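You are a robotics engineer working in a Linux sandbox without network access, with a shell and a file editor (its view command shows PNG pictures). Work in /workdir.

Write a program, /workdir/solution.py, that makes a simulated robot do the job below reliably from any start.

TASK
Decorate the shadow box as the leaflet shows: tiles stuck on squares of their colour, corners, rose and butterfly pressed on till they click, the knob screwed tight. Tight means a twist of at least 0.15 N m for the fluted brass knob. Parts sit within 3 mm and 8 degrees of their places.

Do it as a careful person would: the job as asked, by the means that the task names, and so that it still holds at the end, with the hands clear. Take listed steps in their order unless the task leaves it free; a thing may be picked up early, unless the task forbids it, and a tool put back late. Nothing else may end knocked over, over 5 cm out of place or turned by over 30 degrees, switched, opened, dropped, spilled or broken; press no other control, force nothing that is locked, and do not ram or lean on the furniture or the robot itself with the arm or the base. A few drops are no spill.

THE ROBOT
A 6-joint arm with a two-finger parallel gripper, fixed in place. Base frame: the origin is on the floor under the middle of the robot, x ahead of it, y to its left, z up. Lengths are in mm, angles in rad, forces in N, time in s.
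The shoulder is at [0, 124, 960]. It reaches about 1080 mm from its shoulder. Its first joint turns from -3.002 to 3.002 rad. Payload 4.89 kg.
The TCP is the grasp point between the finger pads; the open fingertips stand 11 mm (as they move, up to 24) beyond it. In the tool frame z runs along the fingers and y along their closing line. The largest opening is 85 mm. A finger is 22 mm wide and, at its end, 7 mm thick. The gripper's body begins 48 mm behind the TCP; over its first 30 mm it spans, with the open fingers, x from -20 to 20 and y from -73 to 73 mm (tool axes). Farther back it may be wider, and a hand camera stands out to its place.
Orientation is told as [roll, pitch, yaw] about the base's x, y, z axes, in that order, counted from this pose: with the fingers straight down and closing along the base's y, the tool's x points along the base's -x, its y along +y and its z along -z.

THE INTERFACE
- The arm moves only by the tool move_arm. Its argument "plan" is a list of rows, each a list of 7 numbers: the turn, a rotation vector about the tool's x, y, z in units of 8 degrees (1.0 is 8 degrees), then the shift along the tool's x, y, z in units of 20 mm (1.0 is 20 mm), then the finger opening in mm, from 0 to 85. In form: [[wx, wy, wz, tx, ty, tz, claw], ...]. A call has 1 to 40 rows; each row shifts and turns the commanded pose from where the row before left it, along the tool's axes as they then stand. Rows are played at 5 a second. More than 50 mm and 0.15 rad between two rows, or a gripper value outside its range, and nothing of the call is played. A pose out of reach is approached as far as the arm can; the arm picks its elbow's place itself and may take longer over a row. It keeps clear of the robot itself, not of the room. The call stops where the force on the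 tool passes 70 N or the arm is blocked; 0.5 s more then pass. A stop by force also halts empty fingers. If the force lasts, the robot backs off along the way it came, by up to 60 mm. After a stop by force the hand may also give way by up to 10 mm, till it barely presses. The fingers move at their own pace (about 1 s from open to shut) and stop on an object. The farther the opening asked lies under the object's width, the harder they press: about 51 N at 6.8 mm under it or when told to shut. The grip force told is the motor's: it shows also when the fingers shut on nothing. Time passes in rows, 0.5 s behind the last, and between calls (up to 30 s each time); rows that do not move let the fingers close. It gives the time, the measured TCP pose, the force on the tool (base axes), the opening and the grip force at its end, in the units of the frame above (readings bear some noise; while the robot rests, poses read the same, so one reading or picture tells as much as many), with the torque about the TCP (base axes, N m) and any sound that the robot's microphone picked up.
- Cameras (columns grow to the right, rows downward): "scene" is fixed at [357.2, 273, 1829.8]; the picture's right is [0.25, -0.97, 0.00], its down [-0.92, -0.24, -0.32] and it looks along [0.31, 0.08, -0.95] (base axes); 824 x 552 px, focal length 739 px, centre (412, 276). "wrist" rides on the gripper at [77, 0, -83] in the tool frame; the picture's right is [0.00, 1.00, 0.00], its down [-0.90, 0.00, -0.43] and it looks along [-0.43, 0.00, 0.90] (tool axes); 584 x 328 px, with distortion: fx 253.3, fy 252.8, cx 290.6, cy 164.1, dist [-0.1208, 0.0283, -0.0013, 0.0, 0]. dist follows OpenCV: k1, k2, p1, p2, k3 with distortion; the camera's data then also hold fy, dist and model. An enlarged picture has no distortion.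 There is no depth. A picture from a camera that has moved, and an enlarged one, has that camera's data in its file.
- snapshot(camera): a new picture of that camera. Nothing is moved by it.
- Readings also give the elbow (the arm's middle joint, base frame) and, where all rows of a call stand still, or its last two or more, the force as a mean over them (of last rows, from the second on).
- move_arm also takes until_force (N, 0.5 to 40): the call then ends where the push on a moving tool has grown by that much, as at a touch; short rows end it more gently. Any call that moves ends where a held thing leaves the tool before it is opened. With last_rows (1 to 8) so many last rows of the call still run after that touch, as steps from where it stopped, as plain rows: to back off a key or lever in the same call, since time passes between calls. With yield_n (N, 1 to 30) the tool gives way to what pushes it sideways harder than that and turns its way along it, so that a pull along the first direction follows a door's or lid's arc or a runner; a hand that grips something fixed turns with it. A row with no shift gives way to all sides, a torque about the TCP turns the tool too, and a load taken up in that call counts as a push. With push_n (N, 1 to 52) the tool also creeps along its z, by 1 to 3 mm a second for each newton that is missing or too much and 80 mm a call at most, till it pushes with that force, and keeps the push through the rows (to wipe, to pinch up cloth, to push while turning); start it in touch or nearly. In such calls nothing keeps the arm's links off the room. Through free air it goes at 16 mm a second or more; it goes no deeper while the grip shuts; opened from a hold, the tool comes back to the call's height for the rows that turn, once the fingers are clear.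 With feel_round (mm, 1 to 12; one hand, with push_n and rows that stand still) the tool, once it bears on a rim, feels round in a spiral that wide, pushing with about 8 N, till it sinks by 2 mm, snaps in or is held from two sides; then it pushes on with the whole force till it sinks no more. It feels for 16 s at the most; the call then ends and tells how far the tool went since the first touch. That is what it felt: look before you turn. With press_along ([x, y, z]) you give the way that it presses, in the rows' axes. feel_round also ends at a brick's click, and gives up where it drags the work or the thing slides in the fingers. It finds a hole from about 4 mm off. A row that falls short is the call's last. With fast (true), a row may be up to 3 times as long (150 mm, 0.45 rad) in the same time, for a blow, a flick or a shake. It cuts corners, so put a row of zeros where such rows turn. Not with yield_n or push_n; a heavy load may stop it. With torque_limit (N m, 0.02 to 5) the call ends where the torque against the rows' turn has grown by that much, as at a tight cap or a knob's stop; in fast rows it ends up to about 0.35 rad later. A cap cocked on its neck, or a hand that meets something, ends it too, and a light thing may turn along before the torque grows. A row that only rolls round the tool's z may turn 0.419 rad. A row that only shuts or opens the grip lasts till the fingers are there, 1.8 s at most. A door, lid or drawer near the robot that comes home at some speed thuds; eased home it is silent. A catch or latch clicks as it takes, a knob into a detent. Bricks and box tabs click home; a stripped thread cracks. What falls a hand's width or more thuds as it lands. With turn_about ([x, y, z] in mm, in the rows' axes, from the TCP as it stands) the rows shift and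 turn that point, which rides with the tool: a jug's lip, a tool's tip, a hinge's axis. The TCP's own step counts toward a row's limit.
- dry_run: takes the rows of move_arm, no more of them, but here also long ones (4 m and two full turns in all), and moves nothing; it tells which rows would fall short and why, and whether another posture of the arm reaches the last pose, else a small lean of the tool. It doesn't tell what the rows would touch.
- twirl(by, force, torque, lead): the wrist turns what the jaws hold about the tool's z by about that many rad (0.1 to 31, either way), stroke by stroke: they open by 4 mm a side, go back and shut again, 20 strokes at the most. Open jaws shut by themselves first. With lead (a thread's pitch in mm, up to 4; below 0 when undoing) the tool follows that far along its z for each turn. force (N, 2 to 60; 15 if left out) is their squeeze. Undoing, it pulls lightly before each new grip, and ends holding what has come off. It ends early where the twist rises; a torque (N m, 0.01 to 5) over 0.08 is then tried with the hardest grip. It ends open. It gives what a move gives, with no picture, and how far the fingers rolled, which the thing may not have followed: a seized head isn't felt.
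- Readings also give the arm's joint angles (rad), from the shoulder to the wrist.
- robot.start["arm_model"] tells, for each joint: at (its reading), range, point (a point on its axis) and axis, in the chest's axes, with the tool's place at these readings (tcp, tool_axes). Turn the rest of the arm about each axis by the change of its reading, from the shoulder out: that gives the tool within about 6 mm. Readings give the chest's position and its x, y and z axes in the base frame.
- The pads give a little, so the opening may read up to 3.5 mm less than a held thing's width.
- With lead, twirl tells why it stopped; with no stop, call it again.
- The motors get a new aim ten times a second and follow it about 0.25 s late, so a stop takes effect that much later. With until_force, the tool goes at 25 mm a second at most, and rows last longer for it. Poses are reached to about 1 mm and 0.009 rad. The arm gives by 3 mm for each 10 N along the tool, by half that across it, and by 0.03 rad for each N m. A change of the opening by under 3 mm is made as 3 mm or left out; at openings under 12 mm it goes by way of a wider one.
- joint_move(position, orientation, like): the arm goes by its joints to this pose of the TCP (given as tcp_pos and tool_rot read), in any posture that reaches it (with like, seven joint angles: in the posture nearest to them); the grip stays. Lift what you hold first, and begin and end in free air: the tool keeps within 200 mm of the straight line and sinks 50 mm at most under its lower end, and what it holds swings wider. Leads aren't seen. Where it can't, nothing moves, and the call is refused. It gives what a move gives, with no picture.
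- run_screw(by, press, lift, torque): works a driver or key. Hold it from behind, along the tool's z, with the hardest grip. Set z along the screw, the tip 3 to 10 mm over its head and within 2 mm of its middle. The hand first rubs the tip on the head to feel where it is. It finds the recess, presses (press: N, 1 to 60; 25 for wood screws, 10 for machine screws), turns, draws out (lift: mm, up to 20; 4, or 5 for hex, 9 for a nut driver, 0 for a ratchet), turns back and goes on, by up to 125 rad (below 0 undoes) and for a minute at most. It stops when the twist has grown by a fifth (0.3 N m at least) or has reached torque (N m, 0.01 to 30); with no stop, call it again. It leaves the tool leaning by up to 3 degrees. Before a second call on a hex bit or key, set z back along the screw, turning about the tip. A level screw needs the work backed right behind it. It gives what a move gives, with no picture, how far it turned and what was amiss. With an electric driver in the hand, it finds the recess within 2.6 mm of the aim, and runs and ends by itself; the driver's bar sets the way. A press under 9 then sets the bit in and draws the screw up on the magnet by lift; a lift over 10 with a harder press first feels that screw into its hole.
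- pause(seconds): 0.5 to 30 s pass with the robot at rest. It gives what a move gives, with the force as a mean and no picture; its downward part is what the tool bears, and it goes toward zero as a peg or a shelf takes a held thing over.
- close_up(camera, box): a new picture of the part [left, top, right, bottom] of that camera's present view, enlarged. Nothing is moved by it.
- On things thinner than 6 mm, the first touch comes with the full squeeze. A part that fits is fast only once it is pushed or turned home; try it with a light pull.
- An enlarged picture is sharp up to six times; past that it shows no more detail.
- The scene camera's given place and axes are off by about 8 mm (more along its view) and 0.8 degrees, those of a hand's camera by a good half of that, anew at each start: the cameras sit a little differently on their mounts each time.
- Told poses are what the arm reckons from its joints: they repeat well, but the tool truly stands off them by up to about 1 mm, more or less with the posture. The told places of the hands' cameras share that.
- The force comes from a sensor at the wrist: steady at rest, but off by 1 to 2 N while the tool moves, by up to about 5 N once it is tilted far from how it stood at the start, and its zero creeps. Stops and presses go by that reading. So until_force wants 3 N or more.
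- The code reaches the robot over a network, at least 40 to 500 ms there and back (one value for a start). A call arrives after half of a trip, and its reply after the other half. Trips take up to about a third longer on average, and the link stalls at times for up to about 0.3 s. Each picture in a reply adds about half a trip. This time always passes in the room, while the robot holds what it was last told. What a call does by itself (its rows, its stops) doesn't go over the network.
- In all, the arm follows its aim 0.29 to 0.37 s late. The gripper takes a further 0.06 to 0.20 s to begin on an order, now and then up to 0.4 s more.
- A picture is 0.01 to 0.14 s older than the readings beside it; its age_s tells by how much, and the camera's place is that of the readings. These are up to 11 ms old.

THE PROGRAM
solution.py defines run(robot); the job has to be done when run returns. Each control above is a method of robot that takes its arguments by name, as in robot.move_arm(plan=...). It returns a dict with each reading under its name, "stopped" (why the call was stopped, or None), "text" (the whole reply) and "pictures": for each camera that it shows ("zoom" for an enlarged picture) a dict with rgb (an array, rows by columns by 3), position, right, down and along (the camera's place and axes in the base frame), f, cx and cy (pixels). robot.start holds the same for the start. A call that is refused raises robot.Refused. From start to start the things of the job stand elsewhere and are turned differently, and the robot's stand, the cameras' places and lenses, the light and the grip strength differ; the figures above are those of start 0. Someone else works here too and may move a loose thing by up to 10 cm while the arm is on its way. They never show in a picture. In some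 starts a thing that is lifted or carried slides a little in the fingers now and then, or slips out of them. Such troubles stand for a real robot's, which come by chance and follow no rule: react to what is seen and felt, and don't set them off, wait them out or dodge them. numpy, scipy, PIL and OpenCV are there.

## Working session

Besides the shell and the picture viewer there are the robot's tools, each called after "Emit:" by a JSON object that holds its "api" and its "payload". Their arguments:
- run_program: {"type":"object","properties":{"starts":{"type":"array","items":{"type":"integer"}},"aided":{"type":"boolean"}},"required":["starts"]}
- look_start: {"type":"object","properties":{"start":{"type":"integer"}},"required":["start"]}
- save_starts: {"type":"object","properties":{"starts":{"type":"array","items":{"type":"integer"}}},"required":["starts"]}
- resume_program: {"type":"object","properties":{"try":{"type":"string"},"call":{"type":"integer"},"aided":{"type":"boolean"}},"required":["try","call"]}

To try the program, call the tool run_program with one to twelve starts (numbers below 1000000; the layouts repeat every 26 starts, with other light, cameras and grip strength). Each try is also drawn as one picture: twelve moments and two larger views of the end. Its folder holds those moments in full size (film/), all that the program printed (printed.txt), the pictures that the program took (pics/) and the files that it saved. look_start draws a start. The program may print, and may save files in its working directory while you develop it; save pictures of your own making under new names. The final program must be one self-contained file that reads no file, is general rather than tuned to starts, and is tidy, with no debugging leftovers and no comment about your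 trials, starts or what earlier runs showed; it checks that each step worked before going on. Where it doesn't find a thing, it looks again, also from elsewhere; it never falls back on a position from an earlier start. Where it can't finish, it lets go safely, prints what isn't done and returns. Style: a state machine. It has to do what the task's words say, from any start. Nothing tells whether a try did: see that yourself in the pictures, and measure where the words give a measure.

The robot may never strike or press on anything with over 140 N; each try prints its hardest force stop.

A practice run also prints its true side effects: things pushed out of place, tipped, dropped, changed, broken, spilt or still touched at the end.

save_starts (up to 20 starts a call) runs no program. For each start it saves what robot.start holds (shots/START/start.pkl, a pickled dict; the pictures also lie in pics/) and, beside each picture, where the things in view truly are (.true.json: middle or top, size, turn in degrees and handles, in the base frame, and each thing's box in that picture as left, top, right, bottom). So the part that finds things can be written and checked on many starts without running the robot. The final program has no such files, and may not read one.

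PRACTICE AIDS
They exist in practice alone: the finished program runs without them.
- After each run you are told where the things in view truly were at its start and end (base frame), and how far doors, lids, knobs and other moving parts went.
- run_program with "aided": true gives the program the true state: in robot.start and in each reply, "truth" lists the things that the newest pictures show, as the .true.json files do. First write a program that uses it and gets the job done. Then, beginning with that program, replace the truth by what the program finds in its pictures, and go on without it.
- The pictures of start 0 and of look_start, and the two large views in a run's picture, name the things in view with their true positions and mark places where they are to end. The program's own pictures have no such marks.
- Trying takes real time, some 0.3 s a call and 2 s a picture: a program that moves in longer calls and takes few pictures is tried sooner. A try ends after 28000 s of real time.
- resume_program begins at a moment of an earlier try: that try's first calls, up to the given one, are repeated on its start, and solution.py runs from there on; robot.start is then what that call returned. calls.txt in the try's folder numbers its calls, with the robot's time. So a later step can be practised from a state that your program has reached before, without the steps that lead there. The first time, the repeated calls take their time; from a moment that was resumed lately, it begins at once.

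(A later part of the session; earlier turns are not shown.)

Emit:
{"api": "resume_program", "payload": {"try": "048_start302", "call": 310, "aided": true}}

```text
start 302: the program ran to its end; ended at 785 s after 49 calls; force stops 0; side effects: none; picture: runs/051_start302/film.png
truly, at the start (base frame, mm): gessoed shadow box middle [562.0, 362.0, 758.0], turned -86.0 degrees; teal pearl tile middle [507.0, 173.0, 742.0], turned 57.0 degrees; pink pearl tile middle [624.0, 185.0, 734.0], turned 102.0 degrees; teal pearl tile middle [684.0, 74.0, 743.0], turned -40.0 degrees; pink pearl tile middle [706.0, -25.0, 743.0], turned 87.0 degrees; teal pearl tile middle [737.0, 26.0, 740.0], turned 100.0 degrees; pink pearl tile middle [490.0, 54.0, 743.0], turned -95.0 degrees; teal pearl tile middle [443.0, 56.0, 740.0], turned -152.0 degrees; pink pearl tile middle [441.0, 139.0, 739.0], turned 54.0 degrees; teal pearl tile middle [637.0, -39.0, 739.0], turned 150.0 degrees; pink pearl tile middle [564.0, -46.0, 734.0], turned 61.0 degrees; filigree corner middle [428.0, 739.0, 737.0], turned 87.0 degrees; filigree corner middle [469.0, 664.0, 744.0], turned -141.0 degrees; filigree corner middle [623.0, 782.0, 736.0], turned 59.0 degrees; filigree corner middle [643.0, 557.0, 744.0], turned -97.0 degrees; brass keyhole trim middle [799.0, 672.0, 734.0], turned 43.0 degrees
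truly, at the end (base frame, mm): gessoed shadow box middle [562.0, 362.0, 758.0], turned -86.0 degrees; teal pearl tile middle [507.0, 173.0, 742.0], turned 57.0 degrees; pink pearl tile middle [624.0, 185.0, 734.0], turned 102.0 degrees; teal pearl tile middle [684.0, 74.0, 743.0], turned -40.0 degrees; pink pearl tile middle [706.0, -25.0, 743.0], turned 87.0 degrees; teal pearl tile middle [737.0, 26.0, 740.0], turned 100.0 degrees; pink pearl tile middle [490.0, 54.0, 743.0], turned -95.0 degrees; teal pearl tile middle [443.0, 56.0, 740.0], turned -152.0 degrees; pink pearl tile middle [441.0, 139.0, 739.0], turned 54.0 degrees; teal pearl tile middle [637.0, -39.0, 739.0], turned 150.0 degrees; pink pearl tile middle [564.0, -46.0, 734.0], turned 61.0 degrees; filigree corner middle [505.0, 409.0, 757.0], turned 29.0 degrees; filigree corner middle [588.0, 605.0, 744.0], turned 62.0 degrees; filigree corner middle [526.0, 516.0, 736.0], turned -90.0 degrees; filigree corner middle [499.0, 496.0, 736.0], turned -51.0 degrees; brass keyhole trim middle [799.0, 672.0, 734.0], turned 43.0 degrees
LOCATE: no corner lies where one seemed to
crash
SCORE ['corn 69.2/-35/180', 'corn 160.5/-25/46', 'corn 218.6/65/46', 'corn 143.6/-86/180', 'keyh 333.7/-129/0']
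```

```bash
cd /workdir; r=$(ls runs | tail -1); grep "RELEASE\|locate\[" runs/$r/log.txt | cut -c1-150
```

```text
   locate[0] #314 corner agree 0.38 [507.1 401.5 741.3] yaw 11 tilt 20.2 | truth d [ 5.45  0.5  -8.46] yaw -18.3 tilt 46
   locate[1] #322 corner agree 0.82 [653.1 595.3 746.6] yaw -46 tilt 2.4 | truth d [ 0.21 -0.9   7.72] yaw -90.3 tilt 180
   RELEASE planned 72 tool 58 (72, [751.0, 817.0])
   locate[3] #340 corner agree 0.73 [575.8 602.8 746.9] yaw -58 tilt 3.2 | truth d [-0.3 -0.6  7.8] yaw -89.3 tilt 180
   RELEASE planned 72 tool 63 (72, [763.0, 829.0])
```

```bash
cd /workdir; wc -l src/*; cat dev/resume.txt; ls runs | tail -30; cat dev/build.sh; diff <(cat src/*.py) runs/047_start2000/solution.py
```

```text
   97 src/10_geometry.py
  153 src/20_kit.py
  199 src/30_arm.py
   99 src/40_pictures.py
  145 src/50_finding.py
  105 src/60_fitting.py
   92 src/65_poses.py
  131 src/70_terrain.py
  239 src/75_planning.py
  223 src/80_eyes.py
  197 src/85_hand.py
  282 src/90_job.py
 1962 total
035_start182 708
035_start184 570
040_start196 710
048_start302 310
048_start302 1118
046_start1022
046_start1033
046_start1068
046_start260
046_start261
046_start272
046_start278
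046_start279
046_start280
046_start281
046_start282
047_start2000
047_start2001
047_start2002
047_start2003
047_start2004
047_start2005
047_start2006
047_start2007
047_start2008
047_start2009
047_start2010
047_start2022
048_start300
048_start301
048_start302
048_start303
049_start196
050_start302
051_start302
cd /workdir; cat src/*.py dev/hook.py > solution.py; python -m py_compile solution.py && echo built
1c1
< from dataclasses import dataclass, replace
---
> from dataclasses import dataclass
162d161
<     underside: Shape = None  # given for a kind that lies on its face
171c170
<         return (TILE_TOP, (f"{self.colours[0]} top",)) if self.tile else (self.underside or self.shape, self.colours)
---
>         return (TILE_TOP, (f"{self.colours[0]} top",)) if self.tile else (self.shape, self.colours)
180,184d178
<     @property
<     def form(self):
<         """Its kind, as it has to be handled the way it lies."""
<         return UPTURNED.get(self.kind, self.kind) if tilt_of(self.pose) > 2 else self.kind
< 
234,237d227
< UPTURNED = {kind: replace(kind, underside=Shape(prism(kind.shape.widest[:, :2], 0, 0.6)), **grip) for kind, grip in (
<     (CORNER, dict(width=37.5, waist=11, floor=1.5, closings=(45, 225), spots=(-6,))),
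<     (BUTTERFLY, dict(width=55, waist=14, floor=1.5, closings=(0, 180))),
<     (TRIM, {}))}
696,698d685
< ANYHOW = np.diag([8, 8, 6, 0.3, 0.3, 0.3])  # the freedom of a part that may lie in any way
< 
< 
833,847d819
< def relief(views, shape, pose):
<     """How much the brightness varies within a flat part's outline: a face is embossed, an underside plain."""
<     rim = along_edges(shape.widest, np.roll(shape.widest, 1, axis=0), 1.0)[0]
<     rings = apply(pose, np.array([rim * (share, share, 1) for share in (0.55, 0.65, 0.75, 0.85)]))
<     lights = [sample(blur(colour_score(view.picture, "light"), 1.5), view.picture.project(rings)) for view in views]
<     return max(np.median(abs(np.diff(light, axis=0))) for light in lights)
< 
< 
< def upturned_pose(kind, views, pose):
<     """The pose, and the agreement, of a flat part whose underside shows where its face seemed to be."""
<     level = frame(apply(pose, kind.shape.widest[0, 2] * UP), yaw=yaw_of(pose))
<     return max((fit(UPTURNED[kind].underside, views, level @ frame(axes=rotation(np.pi * heading(axis))), ANYHOW)
<                 for axis in np.arange(3) * np.pi / 4), key=lambda found: found[1])
< 
< 
866c838
<     pose, agreement = fit(face, views, pose, ANYHOW[[0, 1, 2, 5]])
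---
>     pose, agreement = fit(face, views, pose, np.diag([8, 8, 6, 0, 0, 0.3])[[0, 1, 2, 5]])
881c853
<             pose, agreement = fit(shape, views, pose, ANYHOW)
---
>             pose, agreement = fit(shape, views, pose, np.diag([8, 8, 6, 0.3, 0.3, 0.3]))
1045,1048c1017,1018
<         if kind.underside:
<             z[2], tip[2] = -z[2], kind.shape.height - tip[2]
<         cost = 10 * angle_between(z, -UP) + 2 * rise / rises[-1] + 0.05 * abs(spot)
<         if kind.shape is TRIM_SHAPE:
---
>         cost = 10 * abs(lean) + 2 * rise / rises[-1] + 0.05 * abs(spot)
>         if kind is TRIM:
1053c1023
<         tool = frame(tip - tip_length(kind.width) * z, np.column_stack([np.cross(y, z), y, z]))
---
>         tool = frame(tip - tip_length(kind.width) * z, np.column_stack([x, y, z]))
1065c1035
<     skew = np.arcsin(abs(held[1, 0])) if kind.shape is TRIM_SHAPE else 0
---
>     skew = np.arcsin(abs(held[1, 0])) if kind is TRIM else 0
1151c1121
<         return self.best_grip(part.form, part.pose, places, terrains)[1]
---
>         return self.best_grip(part.kind, part.pose, places, terrains)[1]
1173c1143
<             camera_beneath = held[0, 2] < 0 and lean_of(held) > 1 and not kind.underside
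---
>             camera_beneath = held[0, 2] < 0 and lean_of(held) > 1
1194c1164
<         kind, crowded = part.form, self.bench.crowded(2, without=part)
---
>         kind, crowded = part.kind, self.bench.crowded(2, without=part)
1208c1178
<         top, options = kind.shape.height * (tilt_of(part.pose) < 2), []
---
>         options = []
1210c1180
<             point, shift = apply(part.pose, (spot, 0, top)), length * heading(way)
---
>             point, shift = apply(part.pose, (spot, 0, kind.shape.height)), length * heading(way)
1239c1209
<         """The lowest tool pose for laying the held part down upright, else so that it tips upright, else anyhow."""
---
>         """A tool pose that lays the held part down upright, else so that it tips upright, else anyhow."""
1244,1246c1214,1215
<         gaps, slants = ((0,), (0.15,)) if kind is KNOB else ((0, 12, 24), (0.5, 0.9, 1.05, 1.15, 1.25))
<         ways = [(0, 0), *product(gaps, slants), *product(gaps, (1.57,)), (0, lean_of(held))]
<         for (gap, tilt), spot in product(ways, spots):
---
>         tilts = (0, 0.15, 1.57) if kind is KNOB else (0, 0.5, 0.9, 1.05, 1.15, 1.25, 1.57)
>         for tilt, spot in product(tilts + (lean_of(held),), spots):
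1251c1220
<                 pose = shifted(pose, spot + gap * UP - under)
---
>                 pose = shifted(pose, spot - under)
1257c1226
<                 return shifted(min(options, key=lambda option: option[0])[1], (2 if gap else -10) * UP)
---
>                 return min(options, key=lambda option: option[0])[1]
1264d1232
< PLAIN = 0.045
1416,1417d1383
<         if kind in UPTURNED and relief(views, kind.shape, pose) < PLAIN:
<             pose, agreement = upturned_pose(kind, views, pose)
1496c1462
<     if kind.shape is TRIM_SHAPE:
---
>     if kind is TRIM:
1549c1515
<         self.carry(shifted(tool, 20 * UP))
---
>         self.carry(shifted(tool, 15 * UP))
1551c1517
<         if not arm.feel(-35 * UP, TOUCH, step=1.5):
---
>         if not arm.feel(-30 * UP, TOUCH, step=1.5):
1575c1541
<         self.carry(shifted(tool, HOVER * UP))
---
>         self.carry(shifted(tool, 35 * UP))
1824,1827c1790,1792
<         part, kind = self.part, self.part.form
<         tool = self.planner.grasp(part, self.open_places(part.kind))
<         failures = self.trouble_with(part)
<         if tool is None or failures == 2:
---
>         part, kind = self.part, self.part.kind
>         tool = self.planner.grasp(part, self.open_places(kind))
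>         if tool is None or self.trouble_with(part) == 2:
1832c1797
<         if agreement < (0.35 if failures else 0.5) or np.linalg.norm(seen[:3, 3] - part.pose[:3, 3]) > 3:
---
>         if agreement < 0.5 or np.linalg.norm(seen[:3, 3] - part.pose[:3, 3]) > 3:
```

```bash
cd /workdir; cat src/75_planning.py
```

```text
# ---------------------------------------------------------------- planning moves

GAP = 4.5
HOVER = 45.0
STRAIGHT = 0.2
LINK_ROOM = (54, 54, 54, 56, 62, 68, 68, 70, 74)  # kept free round each point of Kinematics.links


@lru_cache(maxsize=None)
def grips(kind):
    """Poses of the tool in a part's frame, each with a lift off the ground and a cost; cheapest first."""
    found = []
    rises = (0, 2.5, 5, 7) if kind is KNOB else (0, 1.2, 2.4)
    for closing, lean, spot, rise in product(kind.closings, np.radians(np.arange(-180, 180, 5)), kind.spots, rises):
        if abs(lean) > 1.3 and kind not in (KNOB, ROSE):
            continue
        y = heading(np.radians(closing))
        z = rotation(y * lean) @ -UP
        x = np.cross(y, z)
        tip = np.array([spot, 0, kind.waist]) + (kind.waist - kind.floor) * z
        if abs(lean) <= 1.3 and kind is not KNOB:
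            tip += x * np.sign(x[2]) * min(6, 15 * abs(lean))
            tip[2] = kind.floor + 11 * abs(x[2])
        if kind.underside:
            z[2], tip[2] = -z[2], kind.shape.height - tip[2]
        cost = 10 * angle_between(z, -UP) + 2 * rise / rises[-1] + 0.05 * abs(spot)
        if kind.shape is TRIM_SHAPE:
            cost += 16 * abs(y[0])
        if kind is BUTTERFLY:
            cost += 4 * y[1] ** 2
            tip[2] += 1.5 * ramp(abs(y[1]), 0.3, 0.5)
        tool = frame(tip - tip_length(kind.width) * z, np.column_stack([np.cross(y, z), y, z]))
        found.append((cost, tool, rise))
    return sorted(found, key=lambda grip: grip[0])


def lean_of(held):
    """The angle between the fingers and the axis of a part, from its pose in the tool's frame."""
    return angle_between(held[:3, 2], -UP)


def opening_for(kind, held):
    """How wide the fingers open to go round a part; the trim may be taken askew."""
    skew = np.arcsin(abs(held[1, 0])) if kind.shape is TRIM_SHAPE else 0
    return round((kind.width + 2 * GAP + 14 * np.sin(skew)) / np.cos(skew), 1)


class Planner:
    """Chooses poses and ways that the arm reaches and that touch nothing."""

    def __init__(self, arm, bench):
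        self.arm = arm
        self.kinematics = arm.kinematics
        self.bench = bench
        self.link = np.array([ball(radius) for radius in LINK_ROOM])

    def room(self, tool, terrain, hand):
        """The least room to spare under the hand and the wrist."""
        points, wanted = hand
        links = self.kinematics.links(tool)[:, None] + self.link
        return min((terrain.room(apply(tool, points)) - wanted).min(), terrain.room(links).min())

    def free(self, tool, terrain, hand, margin=6.0):
        return self.kinematics.reaches(tool, margin) and self.room(tool, terrain, hand) >= 0

    def above(self, tool, lift):
        """The pose lifted, and drawn in where the arm would not reach it otherwise."""
        tool = shifted(tool, lift * UP)
        for _ in range(60):
            if self.kinematics.slack(tool) < 2:
                tool = shifted(tool, -2 * self.kinematics.outward(tool[:3, 3]))
        return tool

    def route(self, end, load=NOTHING):
        """Waypoints to a pose: up, across at the lowest safe height, and down."""
        kinematics, start = self.kinematics, self.arm.aim
        terrain = self.bench.crowded(10)
        np.maximum(terrain.cells, self.bench.desk[2, 3] + BOARD_HEIGHT + KNOB_SHAPE.height, out=terrain.cells)
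        hand = np.vstack([hand_points(self.arm.width)[0], hand_points(self.arm.claw)[0], load]), 10.0
        tips = np.array([apply(pose, (0, 0, TIP)) for pose in (start, end)])
        halfway = apply(inverse(self.bench.desk), tips.mean(0))
        front = apply(self.bench.desk, (-70, np.clip(halfway[1], -330, 330), 0))
        for height, detour in sorted(product((55, 70, 90, 115, 150, 200, 260, 330), (0, 1)),
                                     key=lambda option: option[0] + 70 * option[1]):
            heights = np.maximum(tips[:, 2], self.bench.desk[2, 3] + height)
            way = [self.above(pose, lift) for pose, lift in zip((start, end), heights - tips[:, 2])]
            if detour:
                turning = np.r_[front[:2], heights.mean() + TIP]
                way[1:1] = [kinematics.pose(turning, pose[:3, 2], kinematics.roll(pose)) for pose in way]
            legs = (pose for a, b in zip(way, way[1:]) for pose in kinematics.between(a, b, 15))
            if all(kinematics.slack(pose) > 0 and self.room(pose, terrain, hand) >= 0 for pose in legs):
                return way + [end]
        raise Setback("there is no clear way")

    def vantages(self, point, distance, sides=(0.0,), roll=0.0):
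        """Tool poses that show a point to the hand camera, at these places across its picture."""
        kinematics, terrain = self.kinematics, self.bench.crowded(10)
        sight = self.bench.fixed()
        hand = hand_points(self.arm.claw)[0], 22.0
        options = []
        for lean, turn, far in product(np.arange(-0.3, 1.0, 0.1), np.linspace(-2.8, 2.8, 15), (1, 1.3, 1.7)):
            tool = kinematics.pose(point + 150 * UP, unit(np.tan(lean) * kinematics.outward(point) - UP), turn)
            tools = [shifted(tool, point - apply(tool @ MOUNT, far * distance * unit((side / far, -0.18, 1))))
                     for side in sides]
            eyes = np.array([apply(pose, MOUNT[:3, 3]) for pose in tools])
            rays = point + (eyes - point) * np.linspace(0.1, 1, 30)[:, None, None]
            cost = (3 * max(angle_between(eyes.mean(0) - point, UP), 0.3) + abs(lean) + 0.4 * abs(turn - roll)
                    + 2 * (sight.room(rays).min(0) < 8).sum() + 6 * far)
            options.append((cost, tools))
        for _, tools in sorted(options, key=lambda option: option[0]):
            if all(self.free(tool, terrain, hand) for tool in tools):
                return tools
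        raise Setback("there is nowhere to look from")

    def seatings(self, place, held, terrain):
        """The ways round, as poses in the box's frame, in which a part held like this can be put on; best first."""
        kind, found = place.kind, []
        hand = hand_points(kind.width + 2 * GAP)
        for yaw in np.arange(kind.symmetry) * 2 * np.pi / kind.symmetry:
            seat = place.seat @ frame(yaw=yaw)
            tool = self.bench.box @ seat @ inverse(held)
            roll = self.kinematics.roll(tool)
            if abs(roll) < self.kinematics.max_roll - 0.08 and self.free(shifted(tool, 2 * UP), terrain, hand, 10):
                found.append((0.3 * abs(roll), seat))
        return sorted(found, key=lambda option: option[0])

    def grasp(self, part, places):
        """The tool pose in which a part is best taken, if the fingers can get at it."""
        terrains = self.bench.fixed(), self.bench.crowded(3, without=part)
        return self.best_grip(part.form, part.pose, places, terrains)[1]

    def best_grip(self, kind, pose, places, terrains, best_cost=np.inf):
        """The cost and the tool pose of the best grip; best is one that also serves to put the part on."""
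        fixed, crowded = terrains
        shut = hand_points(kind.width)
        best = None
        for cost, grip, rise in grips(kind):
            if cost >= best_cost:
                break
            tool = shifted(pose @ grip, rise * UP)
            if tool[2, 2] > -0.4 or not self.free(tool, fixed, shut):
                continue
            held = inverse(tool) @ pose
            hand = hand_points(opening_for(kind, held))
            way_in = [tool @ frame((0, 0, -back)) for back in (0, 8, 20, HOVER)]
            cost += 0.3 * abs(self.kinematics.roll(tool)) + 0.5 * angle_between(tool[:3, 2], -UP)
            if cost >= best_cost or not all(self.free(step, fixed, hand) for step in way_in):
                continue
            cost += 2 * max((crowded.room(apply(step, hand[0])) < 0).sum() for step in way_in)
            direct = places if lean_of(held) < STRAIGHT else []
            cost += min((seat[0] for place in direct for seat in self.seatings(place, held, fixed)), default=4)
            camera_beneath = held[0, 2] < 0 and lean_of(held) > 1 and not kind.underside
            cost += 8 * camera_beneath
            if cost < best_cost:
                best_cost, best = cost, tool
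        return best_cost, best

    def fingertips_on(self, point, step, terrain):
        """The most upright tool pose in which the shut fingertips can touch a point and take it a step along."""
        kinematics, hand = self.kinematics, hand_points(0)
        for lean, side, roll in product(np.arange(0, 1.1, 0.15), (0, 0.7, -0.7), (0, 0.8, -0.8, 1.6, -1.6, 2.4, -2.4)):
            outward = rotation(UP * (side - step[5] / 2)) @ kinematics.outward(point)
            tool = kinematics.pose(point, unit(np.tan(lean) * outward - UP), roll)
            tips = apply(tool, grid([-11, 11], [-7, 7], [tip_length(0)]))
            tool = shifted(tool, point - tips[tips[:, 2] < tips[:, 2].min() + 0.5].mean(0))
            if all(self.free(shifted(slid(tool, point, step * share), up * UP), terrain, hand)
                   for share, up in ((0, 1), (1, 1), (0.5, 1), (0, 20))):
                return tool
        return None

    def ways_out(self, part, obstacles):
        """The steps that would take a part onto open ground where the fingers get at it."""
        kind, crowded = part.form, self.bench.crowded(2, without=part)
        some_grips = [(shifted(grip, rise * UP), hand_points(opening_for(kind, inverse(grip))))
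                      for _, grip, rise in grips(kind)[::1 + len(grips(kind)) // 120]]
        shifts, turns = np.arange(-75, 76, 15), np.arange(-1.5, 1.6, 0.3) if kind is TRIM else [0]
        steps = grid(shifts, shifts, [0], [0], [0], turns)
        poses = [nudged(part.pose, step) for step in steps]
        return steps[[obstacles.overlap(kind.shape, pose) < 0.05 and self.bench.on_table(pose[:3, 3], 25)
                      and any(self.free(pose @ grip, crowded, hand) for grip, hand in some_grips) for pose in poses]]

    def drag(self, part):
        """How to slide a part toward where the fingers get at it: the tool's pose, the spot touched, its step."""
        kind, obstacles = part.kind, self.bench.crowded(0, without=part)
        toward_robot = np.r_[-150 * self.kinematics.outward(part.pose[:3, 3]), 0, 0, 0]
        goals = np.vstack([self.ways_out(part, obstacles), toward_robot])
        top, options = kind.shape.height * (tilt_of(part.pose) < 2), []
        for length, spot, way in product((25, 45), (0, -48, 48) if kind is TRIM else (0,), np.radians(ANY_WAY)):
            point, shift = apply(part.pose, (spot, 0, top)), length * heading(way)
            trailing = np.cross(spot * part.pose[:3, 0], shift)[2] / (spot ** 2 + kind.shape.radius ** 2 / 2)
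            step = np.r_[shift, trailing * UP]
            sweep = [slid(part.pose, point, step * share) for share in (0.25, 0.5, 0.75, 1)]
            left = np.linalg.norm((goals - difference(sweep[-1], part.pose)) * (1, 1, 1, 0, 0, 60), axis=1)
            overlap = np.mean([obstacles.overlap(kind.shape, pose) for pose in sweep])
            if overlap < 1 and self.bench.on_table(sweep[-1][:3, 3], 25):
                options.append((np.sort(left)[:12].mean() + 150 * overlap, point, step))
        for _, point, step in sorted(options, key=lambda option: option[0]):
            tool = self.fingertips_on(point, step, obstacles)
            if tool is not None:
                return tool, point, step
        raise Setback(f"the fingers cannot get at the {kind.name}")

    def clear_spots(self, kind, near, terrain):
        """Spots of level ground in easy reach on which a part may be laid, best first."""
        bench, kinematics = self.bench, self.kinematics
        local = grid(np.arange(-120, 81, 12), np.arange(-440, 441, 12), [0])
        spots = apply(bench.desk, local)
        spots[:, 2] = terrain.height(spots)
        level = terrain.level_round(spots)
        costs = (np.linalg.norm(spots - near, axis=1) + abs(local[:, 0] + 30)
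                 + 25 * np.maximum(max(kind.shape.radius + 10, 45) - level, 0))
        return [spots[k] for k in np.argsort(costs)
                if level[k] > kind.width / 2 + 3 and not bench.over_box(spots[k])
                and spots[k, 2] < bench.desk[2, 3] + BOARD_HEIGHT + 1
                and kinematics.slack(kinematics.pose(spots[k] + 40 * UP, -UP, 0)) > 25]

    def resting_place(self, kind, held):
        """The lowest tool pose for laying the held part down upright, else so that it tips upright, else anyhow."""
        kinematics, terrain = self.kinematics, self.bench.crowded(4)
        hand = hand_points(kind.width + 2 * GAP)
        spots = self.clear_spots(kind, (self.arm.pose @ held)[:3, 3], terrain)[:120:3]
        hinge = unit(np.cross(inverse(held)[:3, 2], -UP))
        gaps, slants = ((0,), (0.15,)) if kind is KNOB else ((0, 12, 24), (0.5, 0.9, 1.05, 1.15, 1.25))
        ways = [(0, 0), *product(gaps, slants), *product(gaps, (1.57,)), (0, lean_of(held))]
        for (gap, tilt), spot in product(ways, spots):
            options = []
            for yaw in np.radians(ANY_WAY):
                pose = frame(axes=rotation(UP * yaw) @ rotation(hinge * tilt))
                under = np.r_[apply(pose, kind.shape.middle)[:2], apply(pose, kind.shape.corners)[:, 2].min()]
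                pose = shifted(pose, spot + gap * UP - under)
                tool = pose @ inverse(held)
                if (tool[2, 2] < -0.25 and np.ptp(terrain.height(apply(pose, kind.shape.points))) < 0.1
                        and all(self.free(shifted(tool, up * UP), terrain, hand) for up in (3, HOVER))):
                    options.append((abs(kinematics.roll(tool)) + 5 * pose[:3, 2] @ kinematics.outward(spot), tool))
            if options:
                return shifted(min(options, key=lambda option: option[0])[1], (2 if gap else -10) * UP)
        raise Setback(f"there is no room to lay the {kind.name} down")
```

```bash
cd /workdir; cat src/85_hand.py src/90_job.py
```

```text
# ---------------------------------------------------------------- handling

TOUCH = 4.0
DRAGGING = 5.0
STICKING = (12.0, TOUCH, TOUCH, TOUCH)  # a firm press beds a tile; the last one is to be light, so as not to rub
CLICKING = (16.0, 30.0, 42.0, 54.0)
TIGHT = 0.25
THREAD_PITCH = 1.0


def squared_up(kind, held):
    """A part's pose in the tool's frame once the pads have centred it, and turned it if it is long."""
    if kind.shape is TRIM_SHAPE:
        held = slid(held, TIP * UP, np.r_[0, 0, 0, -np.arctan(held[1, 0] / held[1, 1]) * held[:3, 2]])
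    return shifted(held, (0, -held[1, 3], 0))


class Hand:
    """Takes, carries and fastens one part at a time."""

    def __init__(self, robot, arm, planner):
        self.robot = robot
        self.arm = arm
        self.planner = planner
        self.kind = None
        self.held = None  # the part's pose in the tool's frame

    @property
    def holding(self):
        return self.held is not None and abs(self.arm.width - self.kind.width) < 5

    @property
    def load(self):
        return apply(self.held, self.kind.shape.corners) if self.holding else NOTHING

    def height_over(self, seat):
        return (self.arm.pose @ self.held)[2, 3] - seat[2, 3]

    def carry(self, tool):
        self.arm.move(*self.planner.route(tool, self.load))

    def reach_for(self, tool, opening):
        self.arm.claw = opening
        self.carry(tool @ frame((0, 0, -HOVER)))
        self.arm.approach(tool @ frame((0, 0, -24)))

    def take(self, kind, tool, pose):
        """Goes the last of the way to a part that lies in this pose, shuts the fingers and lifts."""
        arm = self.arm
        arm.settle(tool @ frame((0, 0, -20)), 0.5)
        if arm.feel(20 * tool[:3, 2], 2 * TOUCH, step=2.5):
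            if (tool[:3, 3] - arm.pose[:3, 3]) @ tool[:3, 2] > 3:
                raise Setback(f"the fingers met something on the way to the {kind.name}")
            arm.move(shifted(arm.aim, 0.8 * UP))
        arm.rest()
        self.kind, self.held = kind, squared_up(kind, inverse(arm.pose) @ pose)
        arm.grip(kind.width - 10)
        if not self.holding:
            raise Setback(f"the fingers did not get the {kind.name}")
        self.lift()

    def drag(self, tool, point, step):
        """Sets the shut fingertips on a point of a part and slides it along."""
        arm = self.arm
        arm.grip(0)
        self.carry(shifted(tool, 20 * UP))
        arm.tare()
        if not arm.feel(-35 * UP, TOUCH, step=1.5):
            raise Setback("the fingertips met nothing")
        arm.bear(DRAGGING)
        arm.play([slid(arm.aim, point, step * share) for share in np.linspace(0, 1, 24)],
                 push_n=DRAGGING, press_along=(-arm.aim[2, :3]).tolist())
        arm.move(self.planner.above(arm.aim, 30), step=6.0)

    def lift(self):
        """Lifts the held part; one that turns out to be fast on the box is left there."""
        arm = self.arm
        if self.planner.bench.over_box(arm.pose[:3, 3]) and arm.feel(12 * UP, TOUCH + max(arm.force[2], 0)):
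            self.let_go()
            raise Setback(f"the {self.kind.name} is caught on the box")
        arm.move(self.planner.above(arm.aim, 30), step=10.0)

    def let_go(self, back=HOVER):
        arm = self.arm
        self.held = None
        arm.grip(max(arm.claw, arm.width + 2 * GAP))
        arm.move(self.planner.above(arm.aim @ frame((0, 0, -back)), 0), step=12.0)

    def lay_down(self):
        """Lays the part on level ground and tells its pose there."""
        tool = self.planner.resting_place(self.kind, self.held)
        self.carry(shifted(tool, HOVER * UP))
        if not self.arm.feel(-25 * UP, 2 * TOUCH, step=3.0):
            self.arm.feel(-20 * UP, TOUCH, step=1.2)
        pose = self.arm.pose @ self.held
        self.let_go()
        return pose

    def put_on(self, seat, entry):
        """Lowers the part over its pin or stud, and feels for the hole if need be."""
        arm = self.arm
        highest = entry - 3 if self.kind is KNOB else 4.5
        self.lower_onto(seat, entry)
        if self.height_over(seat) > highest:
            if "sank" in (arm.rest(push_n=10, feel_round=5) or ""):
                highest += 2
            arm.bear(TOUCH)
        if self.height_over(seat) > highest:
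            raise Setback(f"the {self.kind.name} does not go down to its seat")

    def set_tile(self, seat):
        """Sets a tile on its square, or lifts it again if the touch tells that it has slid along the line of sight."""
        self.lower_onto(seat)
        height, sight = self.height_over(seat), self.held[:3, 3] - MOUNT[:3, 3]
        if height > 6:
            raise Setback(f"the {self.kind.name} does not go down to its square")
        self.held = shifted(self.held, sight * height / sight[2])
        in_place = np.linalg.norm((seat - self.arm.pose @ self.held)[:3, 3]) < 1.9
        if not in_place:
            self.arm.approach(shifted(self.arm.aim, 20 * UP))
        return in_place

    def lower_onto(self, seat, entry=0.0):
        """Lowers the part till it is borne; a mere brush with a pin does not count."""
        arm = self.arm
        tool = seat @ inverse(self.held)
        arm.approach(shifted(tool, (entry + 18) * UP))
        arm.settle(shifted(tool, max(entry + 4, 11) * UP))
        arm.tare()
        arm.heard = ""
        for _ in range(4):
            if not arm.feel(-(self.height_over(seat) + 6) * UP, TOUCH, step=0.9):
                raise Setback(f"the {self.kind.name} met nothing where the box should be")
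            arm.rest()
            if arm.force[2] > 2 or self.height_over(seat) < 3:
                break
        arm.bear(1.5 * TOUCH)

    @property
    def clicked(self):
        return "snap" in self.arm.heard or "click" in self.arm.heard

    def press_home(self):
        """Presses harder and harder, till the last push or a click."""
        for push in CLICKING:
            self.arm.bear(push)
            if self.clicked:
                return
        self.arm.rest(4)

    def press_with_fingertips(self, seat):
        """Presses on the part that was just let go, and tells by how much it then stands too high."""
        arm = self.arm
        arm.grip(0)
        axes = swing(arm.aim[:3, 2], -UP) @ arm.aim[:3, :3]
        tool = frame(apply(seat, (self.kind.shape.height + tip_length(0)) * UP), axes)
        for push in STICKING if self.kind.tile else (TOUCH,):
            arm.approach(shifted(tool, 13 * UP))
            arm.rest(4)
            arm.tare()
            arm.feel(-11 * UP, TOUCH, step=1.5)
            arm.rest()
            arm.bear(push)
            arm.rest(6)
            if self.kind in CLICKS:
                self.press_home()
            excess, light = arm.pose[2, 3] - tool[2, 3], arm.force[2] < TOUCH
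            arm.ease_off()
            if light:
                break
        arm.move(self.planner.above(arm.aim, 20), step=5.0)
        arm.grip(70)
        return excess

    def twirl(self, turns, **options):
        arm = self.arm
        reply = arm.read(self.robot.twirl(by=2 * np.pi * turns, lead=np.sign(turns) * THREAD_PITCH, **options))
        arm.aim, arm.claw = arm.pose, arm.width
        return reply

    def screw(self):
        """Turns the knob down its stud till the twist is there."""
        self.arm.bear(TOUCH / 2)
        for _ in range(5):
            if "rose to the torque" in self.twirl(3, force=20, torque=TIGHT)["text"]:
                return
        raise Setback("the knob does not get tight")

    def screw_again(self, tool):
        """Backs a knob that has jammed off by two turns, and turns it down anew."""
        self.arm.claw = KNOB.width + 2 * GAP
        self.arm.approach(tool)
        self.twirl(-2, force=50)
        self.arm.grip(KNOB.width - 10)
        self.screw()


# ---------------------------------------------------------------- the job

PATIENCE = 180  # states gone through for one place before giving up
SURE = 2.0  # the score of a part that the robot itself has just put somewhere
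PARKINGS = ((0, 200), (0.6, 200), (-0.1, 400), (-0.7, 200))  # the hand's bearing and height, from the shoulder
ORNAMENT_SIDE = ((-70, 330), (130, 330))
TILE_SIDE = ((130, -300), (-70, -300))
ELSEWHERE = ((-60, 0), (-40, 450), (240, -340), (240, 330))


class State(Enum):
    FIND_BOX = auto()
    MAKE_WAY = auto()
    SURVEY = auto()
    CHOOSE = auto()
    SEARCH = auto()
    LOCATE = auto()
    DRAG = auto()
    PICK = auto()
    LAY_DOWN = auto()
    AIM = auto()
    FASTEN = auto()
    PRESS = auto()
    RESCREW = auto()
    CHECK = auto()
    REVIEW = auto()
    RECOVER = auto()
    LEAVE = auto()
    DONE = auto()


class Job:
    """The state machine: each state is a method that gives the next state."""

    def __init__(self, robot):
        self.robot = robot
        self.arm = Arm(robot)
        self.bench = Bench(np.eye(4), np.eye(4))
        self.planner = Planner(self.arm, self.bench)
        self.eyes = Eyes(robot, self.arm, self.bench, self.planner)
        self.hand = Hand(robot, self.arm, self.planner)
        self.part = self.place = self.way_round = self.last_grip = None
        self.effort = 0
        self.searches = 0
        self.troubles = []
        self.unreviewed = []
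        self.parkings = list(PARKINGS)

    def run(self):
        state = State.FIND_BOX
        while state is not State.DONE:
            self.effort += 1
            if self.effort > PATIENCE:
                state = State.LEAVE
            try:
                state = getattr(self, state.name.lower())()
            except (Setback, self.robot.Refused) as why:
                print(f"{state.name}: {why}")
                state = State.DONE if state is State.LEAVE else State.RECOVER
        missing = [place.kind.name for place in self.bench.places if not place.done]
        print(f"Not done: {', '.join(missing) or 'anything'}." if missing or not self.bench.places
              else "The box is decorated.")

    @property
    def seat(self):
        """The pose that the present part is to have."""
        return self.bench.box @ self.way_round

    def open_places(self, kind=None):
        """The empty places of the leaflet's present step."""
        places = [place for place in self.bench.places if not place.done]
        return [place for place in places if place.step == places[0].step and kind in (None, place.kind)]

    def trouble_with(self, part):
        """How often an attempt at this part, as it now lies, has failed."""
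        changes = [difference(other.pose, part.pose) for other in self.troubles if other.kind is part.kind]
        if part.kind is TRIM:
            changes = [change for change in changes if abs(wrap(change[5], np.pi)) < 0.2]
        return sum(np.linalg.norm(change[:2]) < 15 for change in changes)

    def find_box(self):
        if not self.eyes.find_box():
            return State.MAKE_WAY
        colours = self.eyes.study_box()
        self.eyes.study_boards()
        self.bench.places = leaflet(colours)
        self.unreviewed = [place for place in self.bench.places if place.kind.tile]
        return State.SURVEY

    def make_way(self):
        """The arm may hide the box from the fixed camera: it is drawn in, each time to another side."""
        arm = self.arm
        if not self.parkings:
            print("The box is not in sight.")
            return State.LEAVE
        bearing, rise = self.parkings.pop(0)
        parked = arm.kinematics.pose(arm.kinematics.base + 380 * heading(bearing) + rise * UP, -UP, 0)
        arm.move(self.planner.above(arm.aim, max(parked[2, 3] - arm.aim[2, 3], 0)), parked, step=25.0)
        return State.FIND_BOX

    def survey(self):
        for x, y in ORNAMENT_SIDE + TILE_SIDE:
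            self.eyes.survey(apply(self.bench.desk, (x, y, 0)))
        return State.CHOOSE

    def choose(self):
        self.part = None
        if not self.open_places():
            return State.REVIEW if self.unreviewed else State.LEAVE
        parts = [part for part in self.bench.loose
                 if self.open_places(part.kind) and part.score > LIKELY and self.trouble_with(part) < 4]
        if not parts:
            return State.SEARCH
        self.part = max(parts, key=lambda part: part.score - 0.3 * self.trouble_with(part))
        return State.LOCATE

    def search(self):
        sides = TILE_SIDE + ELSEWHERE + ORNAMENT_SIDE
        looks = list(product((0, 1.4, -1.4), sides if self.open_places()[0].kind.tile else sides[::-1]))
        if self.searches == len(looks):
            print(f"No {self.open_places()[0].kind.name} is to be found.")
            return State.LEAVE
        turn, (x, y) = looks[self.searches]
        self.searches += 1
        if self.searches % len(sides) == 0:
            self.troubles = []
        self.eyes.survey(apply(self.bench.desk, (x, y, 0)), turn, {place.kind for place in self.open_places()})
        return State.CHOOSE

    def locate(self):
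        self.arm.claw = 85.0
        self.eyes.locate(self.part, self.trouble_with(self.part))
        return State.PICK

    def drag(self):
        part = self.part
        tool, point, step = self.planner.drag(part)
        self.hand.drag(tool, point, step)
        self.troubles.append(Part(part.kind, part.pose))
        part.pose, part.score = slid(part.pose, point, step), SURE
        return State.CHOOSE

    def pick(self):
        part, kind = self.part, self.part.form
        tool = self.planner.grasp(part, self.open_places(part.kind))
        failures = self.trouble_with(part)
        if tool is None or failures == 2:
            return State.DRAG
        opening = opening_for(kind, inverse(tool) @ part.pose)
        self.hand.reach_for(tool, opening)
        seen, agreement = self.eyes.glance(*kind.face, part.pose, turns=kind.symmetry <= 4)
        if agreement < (0.35 if failures else 0.5) or np.linalg.norm(seen[:3, 3] - part.pose[:3, 3]) > 3:
            raise Setback(f"the {kind.name} is not where it was")
        self.hand.take(kind, seen @ inverse(part.pose) @ tool, seen)
        self.bench.loose.remove(part)
        level = tilt_of(part.pose) < (0.13 if part.score == SURE else 0.01)
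        askew = opening > kind.width + 3 * GAP
        return State.AIM if kind.tile or level and not askew else State.LAY_DOWN

    def lay_down(self):
        self.bench.loose.append(Part(self.part.kind, self.hand.lay_down(), SURE))
        return State.CHOOSE

    def aim(self):
        hand, kind, fixed = self.hand, self.part.kind, self.bench.fixed()
        options = [(cost, seat, place) for place in self.open_places(kind)
                   for cost, seat in self.planner.seatings(place, hand.held, fixed)]
        if not options or lean_of(hand.held) > STRAIGHT:
            return State.LAY_DOWN
        _, self.way_round, self.place = min(options, key=lambda option: option[0])
        tool = self.seat @ inverse(hand.held)
        hand.carry(self.planner.above(tool @ frame((0, 32, 0) if kind is TRIM else (-18, 0, 0)), 55))
        box = self.eyes.box_near(self.place)
        if box is None:
            self.eyes.find_box_again(hand.load)
            return State.AIM
        self.bench.box = self.eyes.box_by_mark(box, self.place)
        held, agreement = self.eyes.in_hand(kind, hand.held)
        if agreement < 0.5:
            raise Setback(f"the {kind.name} has slid in the fingers")
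        hand.held = held
        return State.FASTEN

    def fasten(self):
        hand, kind = self.hand, self.part.kind
        if not kind.tile:
            hand.put_on(self.seat, self.place.entry)
        elif not hand.set_tile(self.seat):
            return State.AIM
        if kind is KNOB:
            hand.screw()
        elif kind in CLICKS:
            hand.press_home()
            self.arm.bear(TOUCH)
        self.part.pose, self.last_grip = self.seat, self.arm.pose
        if kind is TRIM or kind in CLICKS and hand.clicked:
            hand.let_go()
            return State.CHECK
        hand.let_go(kind.shape.height - kind.floor + 12)
        return State.PRESS

    def press(self):
        hand, kind = self.hand, self.part.kind
        excess = hand.press_with_fingertips(self.seat)
        if kind in CLICKS and not hand.clicked:
            raise Setback(f"the {kind.name} does not click")
        if excess > 2.8 and kind is KNOB:
            return State.RESCREW
        if excess > 2.8:
            raise Setback(f"the {kind.name} stands too high")
        return State.CHECK

    def rescrew(self):
        self.effort += PATIENCE // 3
        self.hand.screw_again(self.last_grip)
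        self.hand.let_go()
        return State.PRESS

    def check(self):
        self.verify(2.3 if self.part.kind.tile else 4)
        self.place.done = True
        self.effort = self.searches = 0
        return State.CHOOSE

    def review(self):
        """Tiles are only glued on, so each is looked at again after all the pressing and turning."""
        self.place = self.unreviewed.pop()
        self.way_round = self.place.seat
        self.eyes.overlook(self.seat[:3, 3])
        self.part, self.place.done = Part(self.place.kind, self.seat), False
        self.verify(3.2)
        self.place.done = True
        return State.CHOOSE

    def verify(self, tolerance):
        """Makes sure that the present part shows in its place."""
        kind = self.part.kind
        box = self.eyes.box_near(self.place)
        if box is None:
            self.eyes.find_box_again(NOTHING)
        else:
            self.bench.box = box
        seen, agreement = self.eyes.on_seat(kind, self.seat)
        error = difference(seen, self.seat)
        if np.linalg.norm(error[:3]) > tolerance or abs(error[5]) > np.radians(7) or agreement < 0.2:
            if agreement > 0.3:
                self.bench.loose.append(Part(kind, seen, SURE))
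                self.part = None
            raise Setback(f"the {kind.name} does not sit in its place")

    def recover(self):
        arm, hand, part = self.arm, self.hand, self.part
        if not self.bench.places:
            return State.MAKE_WAY
        if part is not None:
            last_seen = part.pose if hand.held is None else arm.pose @ hand.held
            if hand.holding:
                hand.lift()
                self.lay_down()
            else:
                self.troubles.append(Part(part.kind, part.pose))
                hand.let_go()
            self.part, arm.claw = None, 85.0
            self.eyes.survey(last_seen[:3, 3], lost={place.kind for place in self.open_places()})
        return State.CHOOSE

    def leave(self):
        arm, hand = self.arm, self.hand
        if hand.holding:
            try:
                hand.lay_down()
            except Setback:
                arm.feel((self.bench.desk[2, 3] - arm.pose[2, 3]) * UP, TOUCH, step=3.0)
        hand.let_go()
        if self.bench.places:
            over_front = apply(self.bench.desk, (-120, 0, 280))
            arm.move(*self.planner.route(arm.kinematics.pose(over_front, -UP, 0)))
        return State.DONE


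def run(robot):
    Job(robot).run()
```

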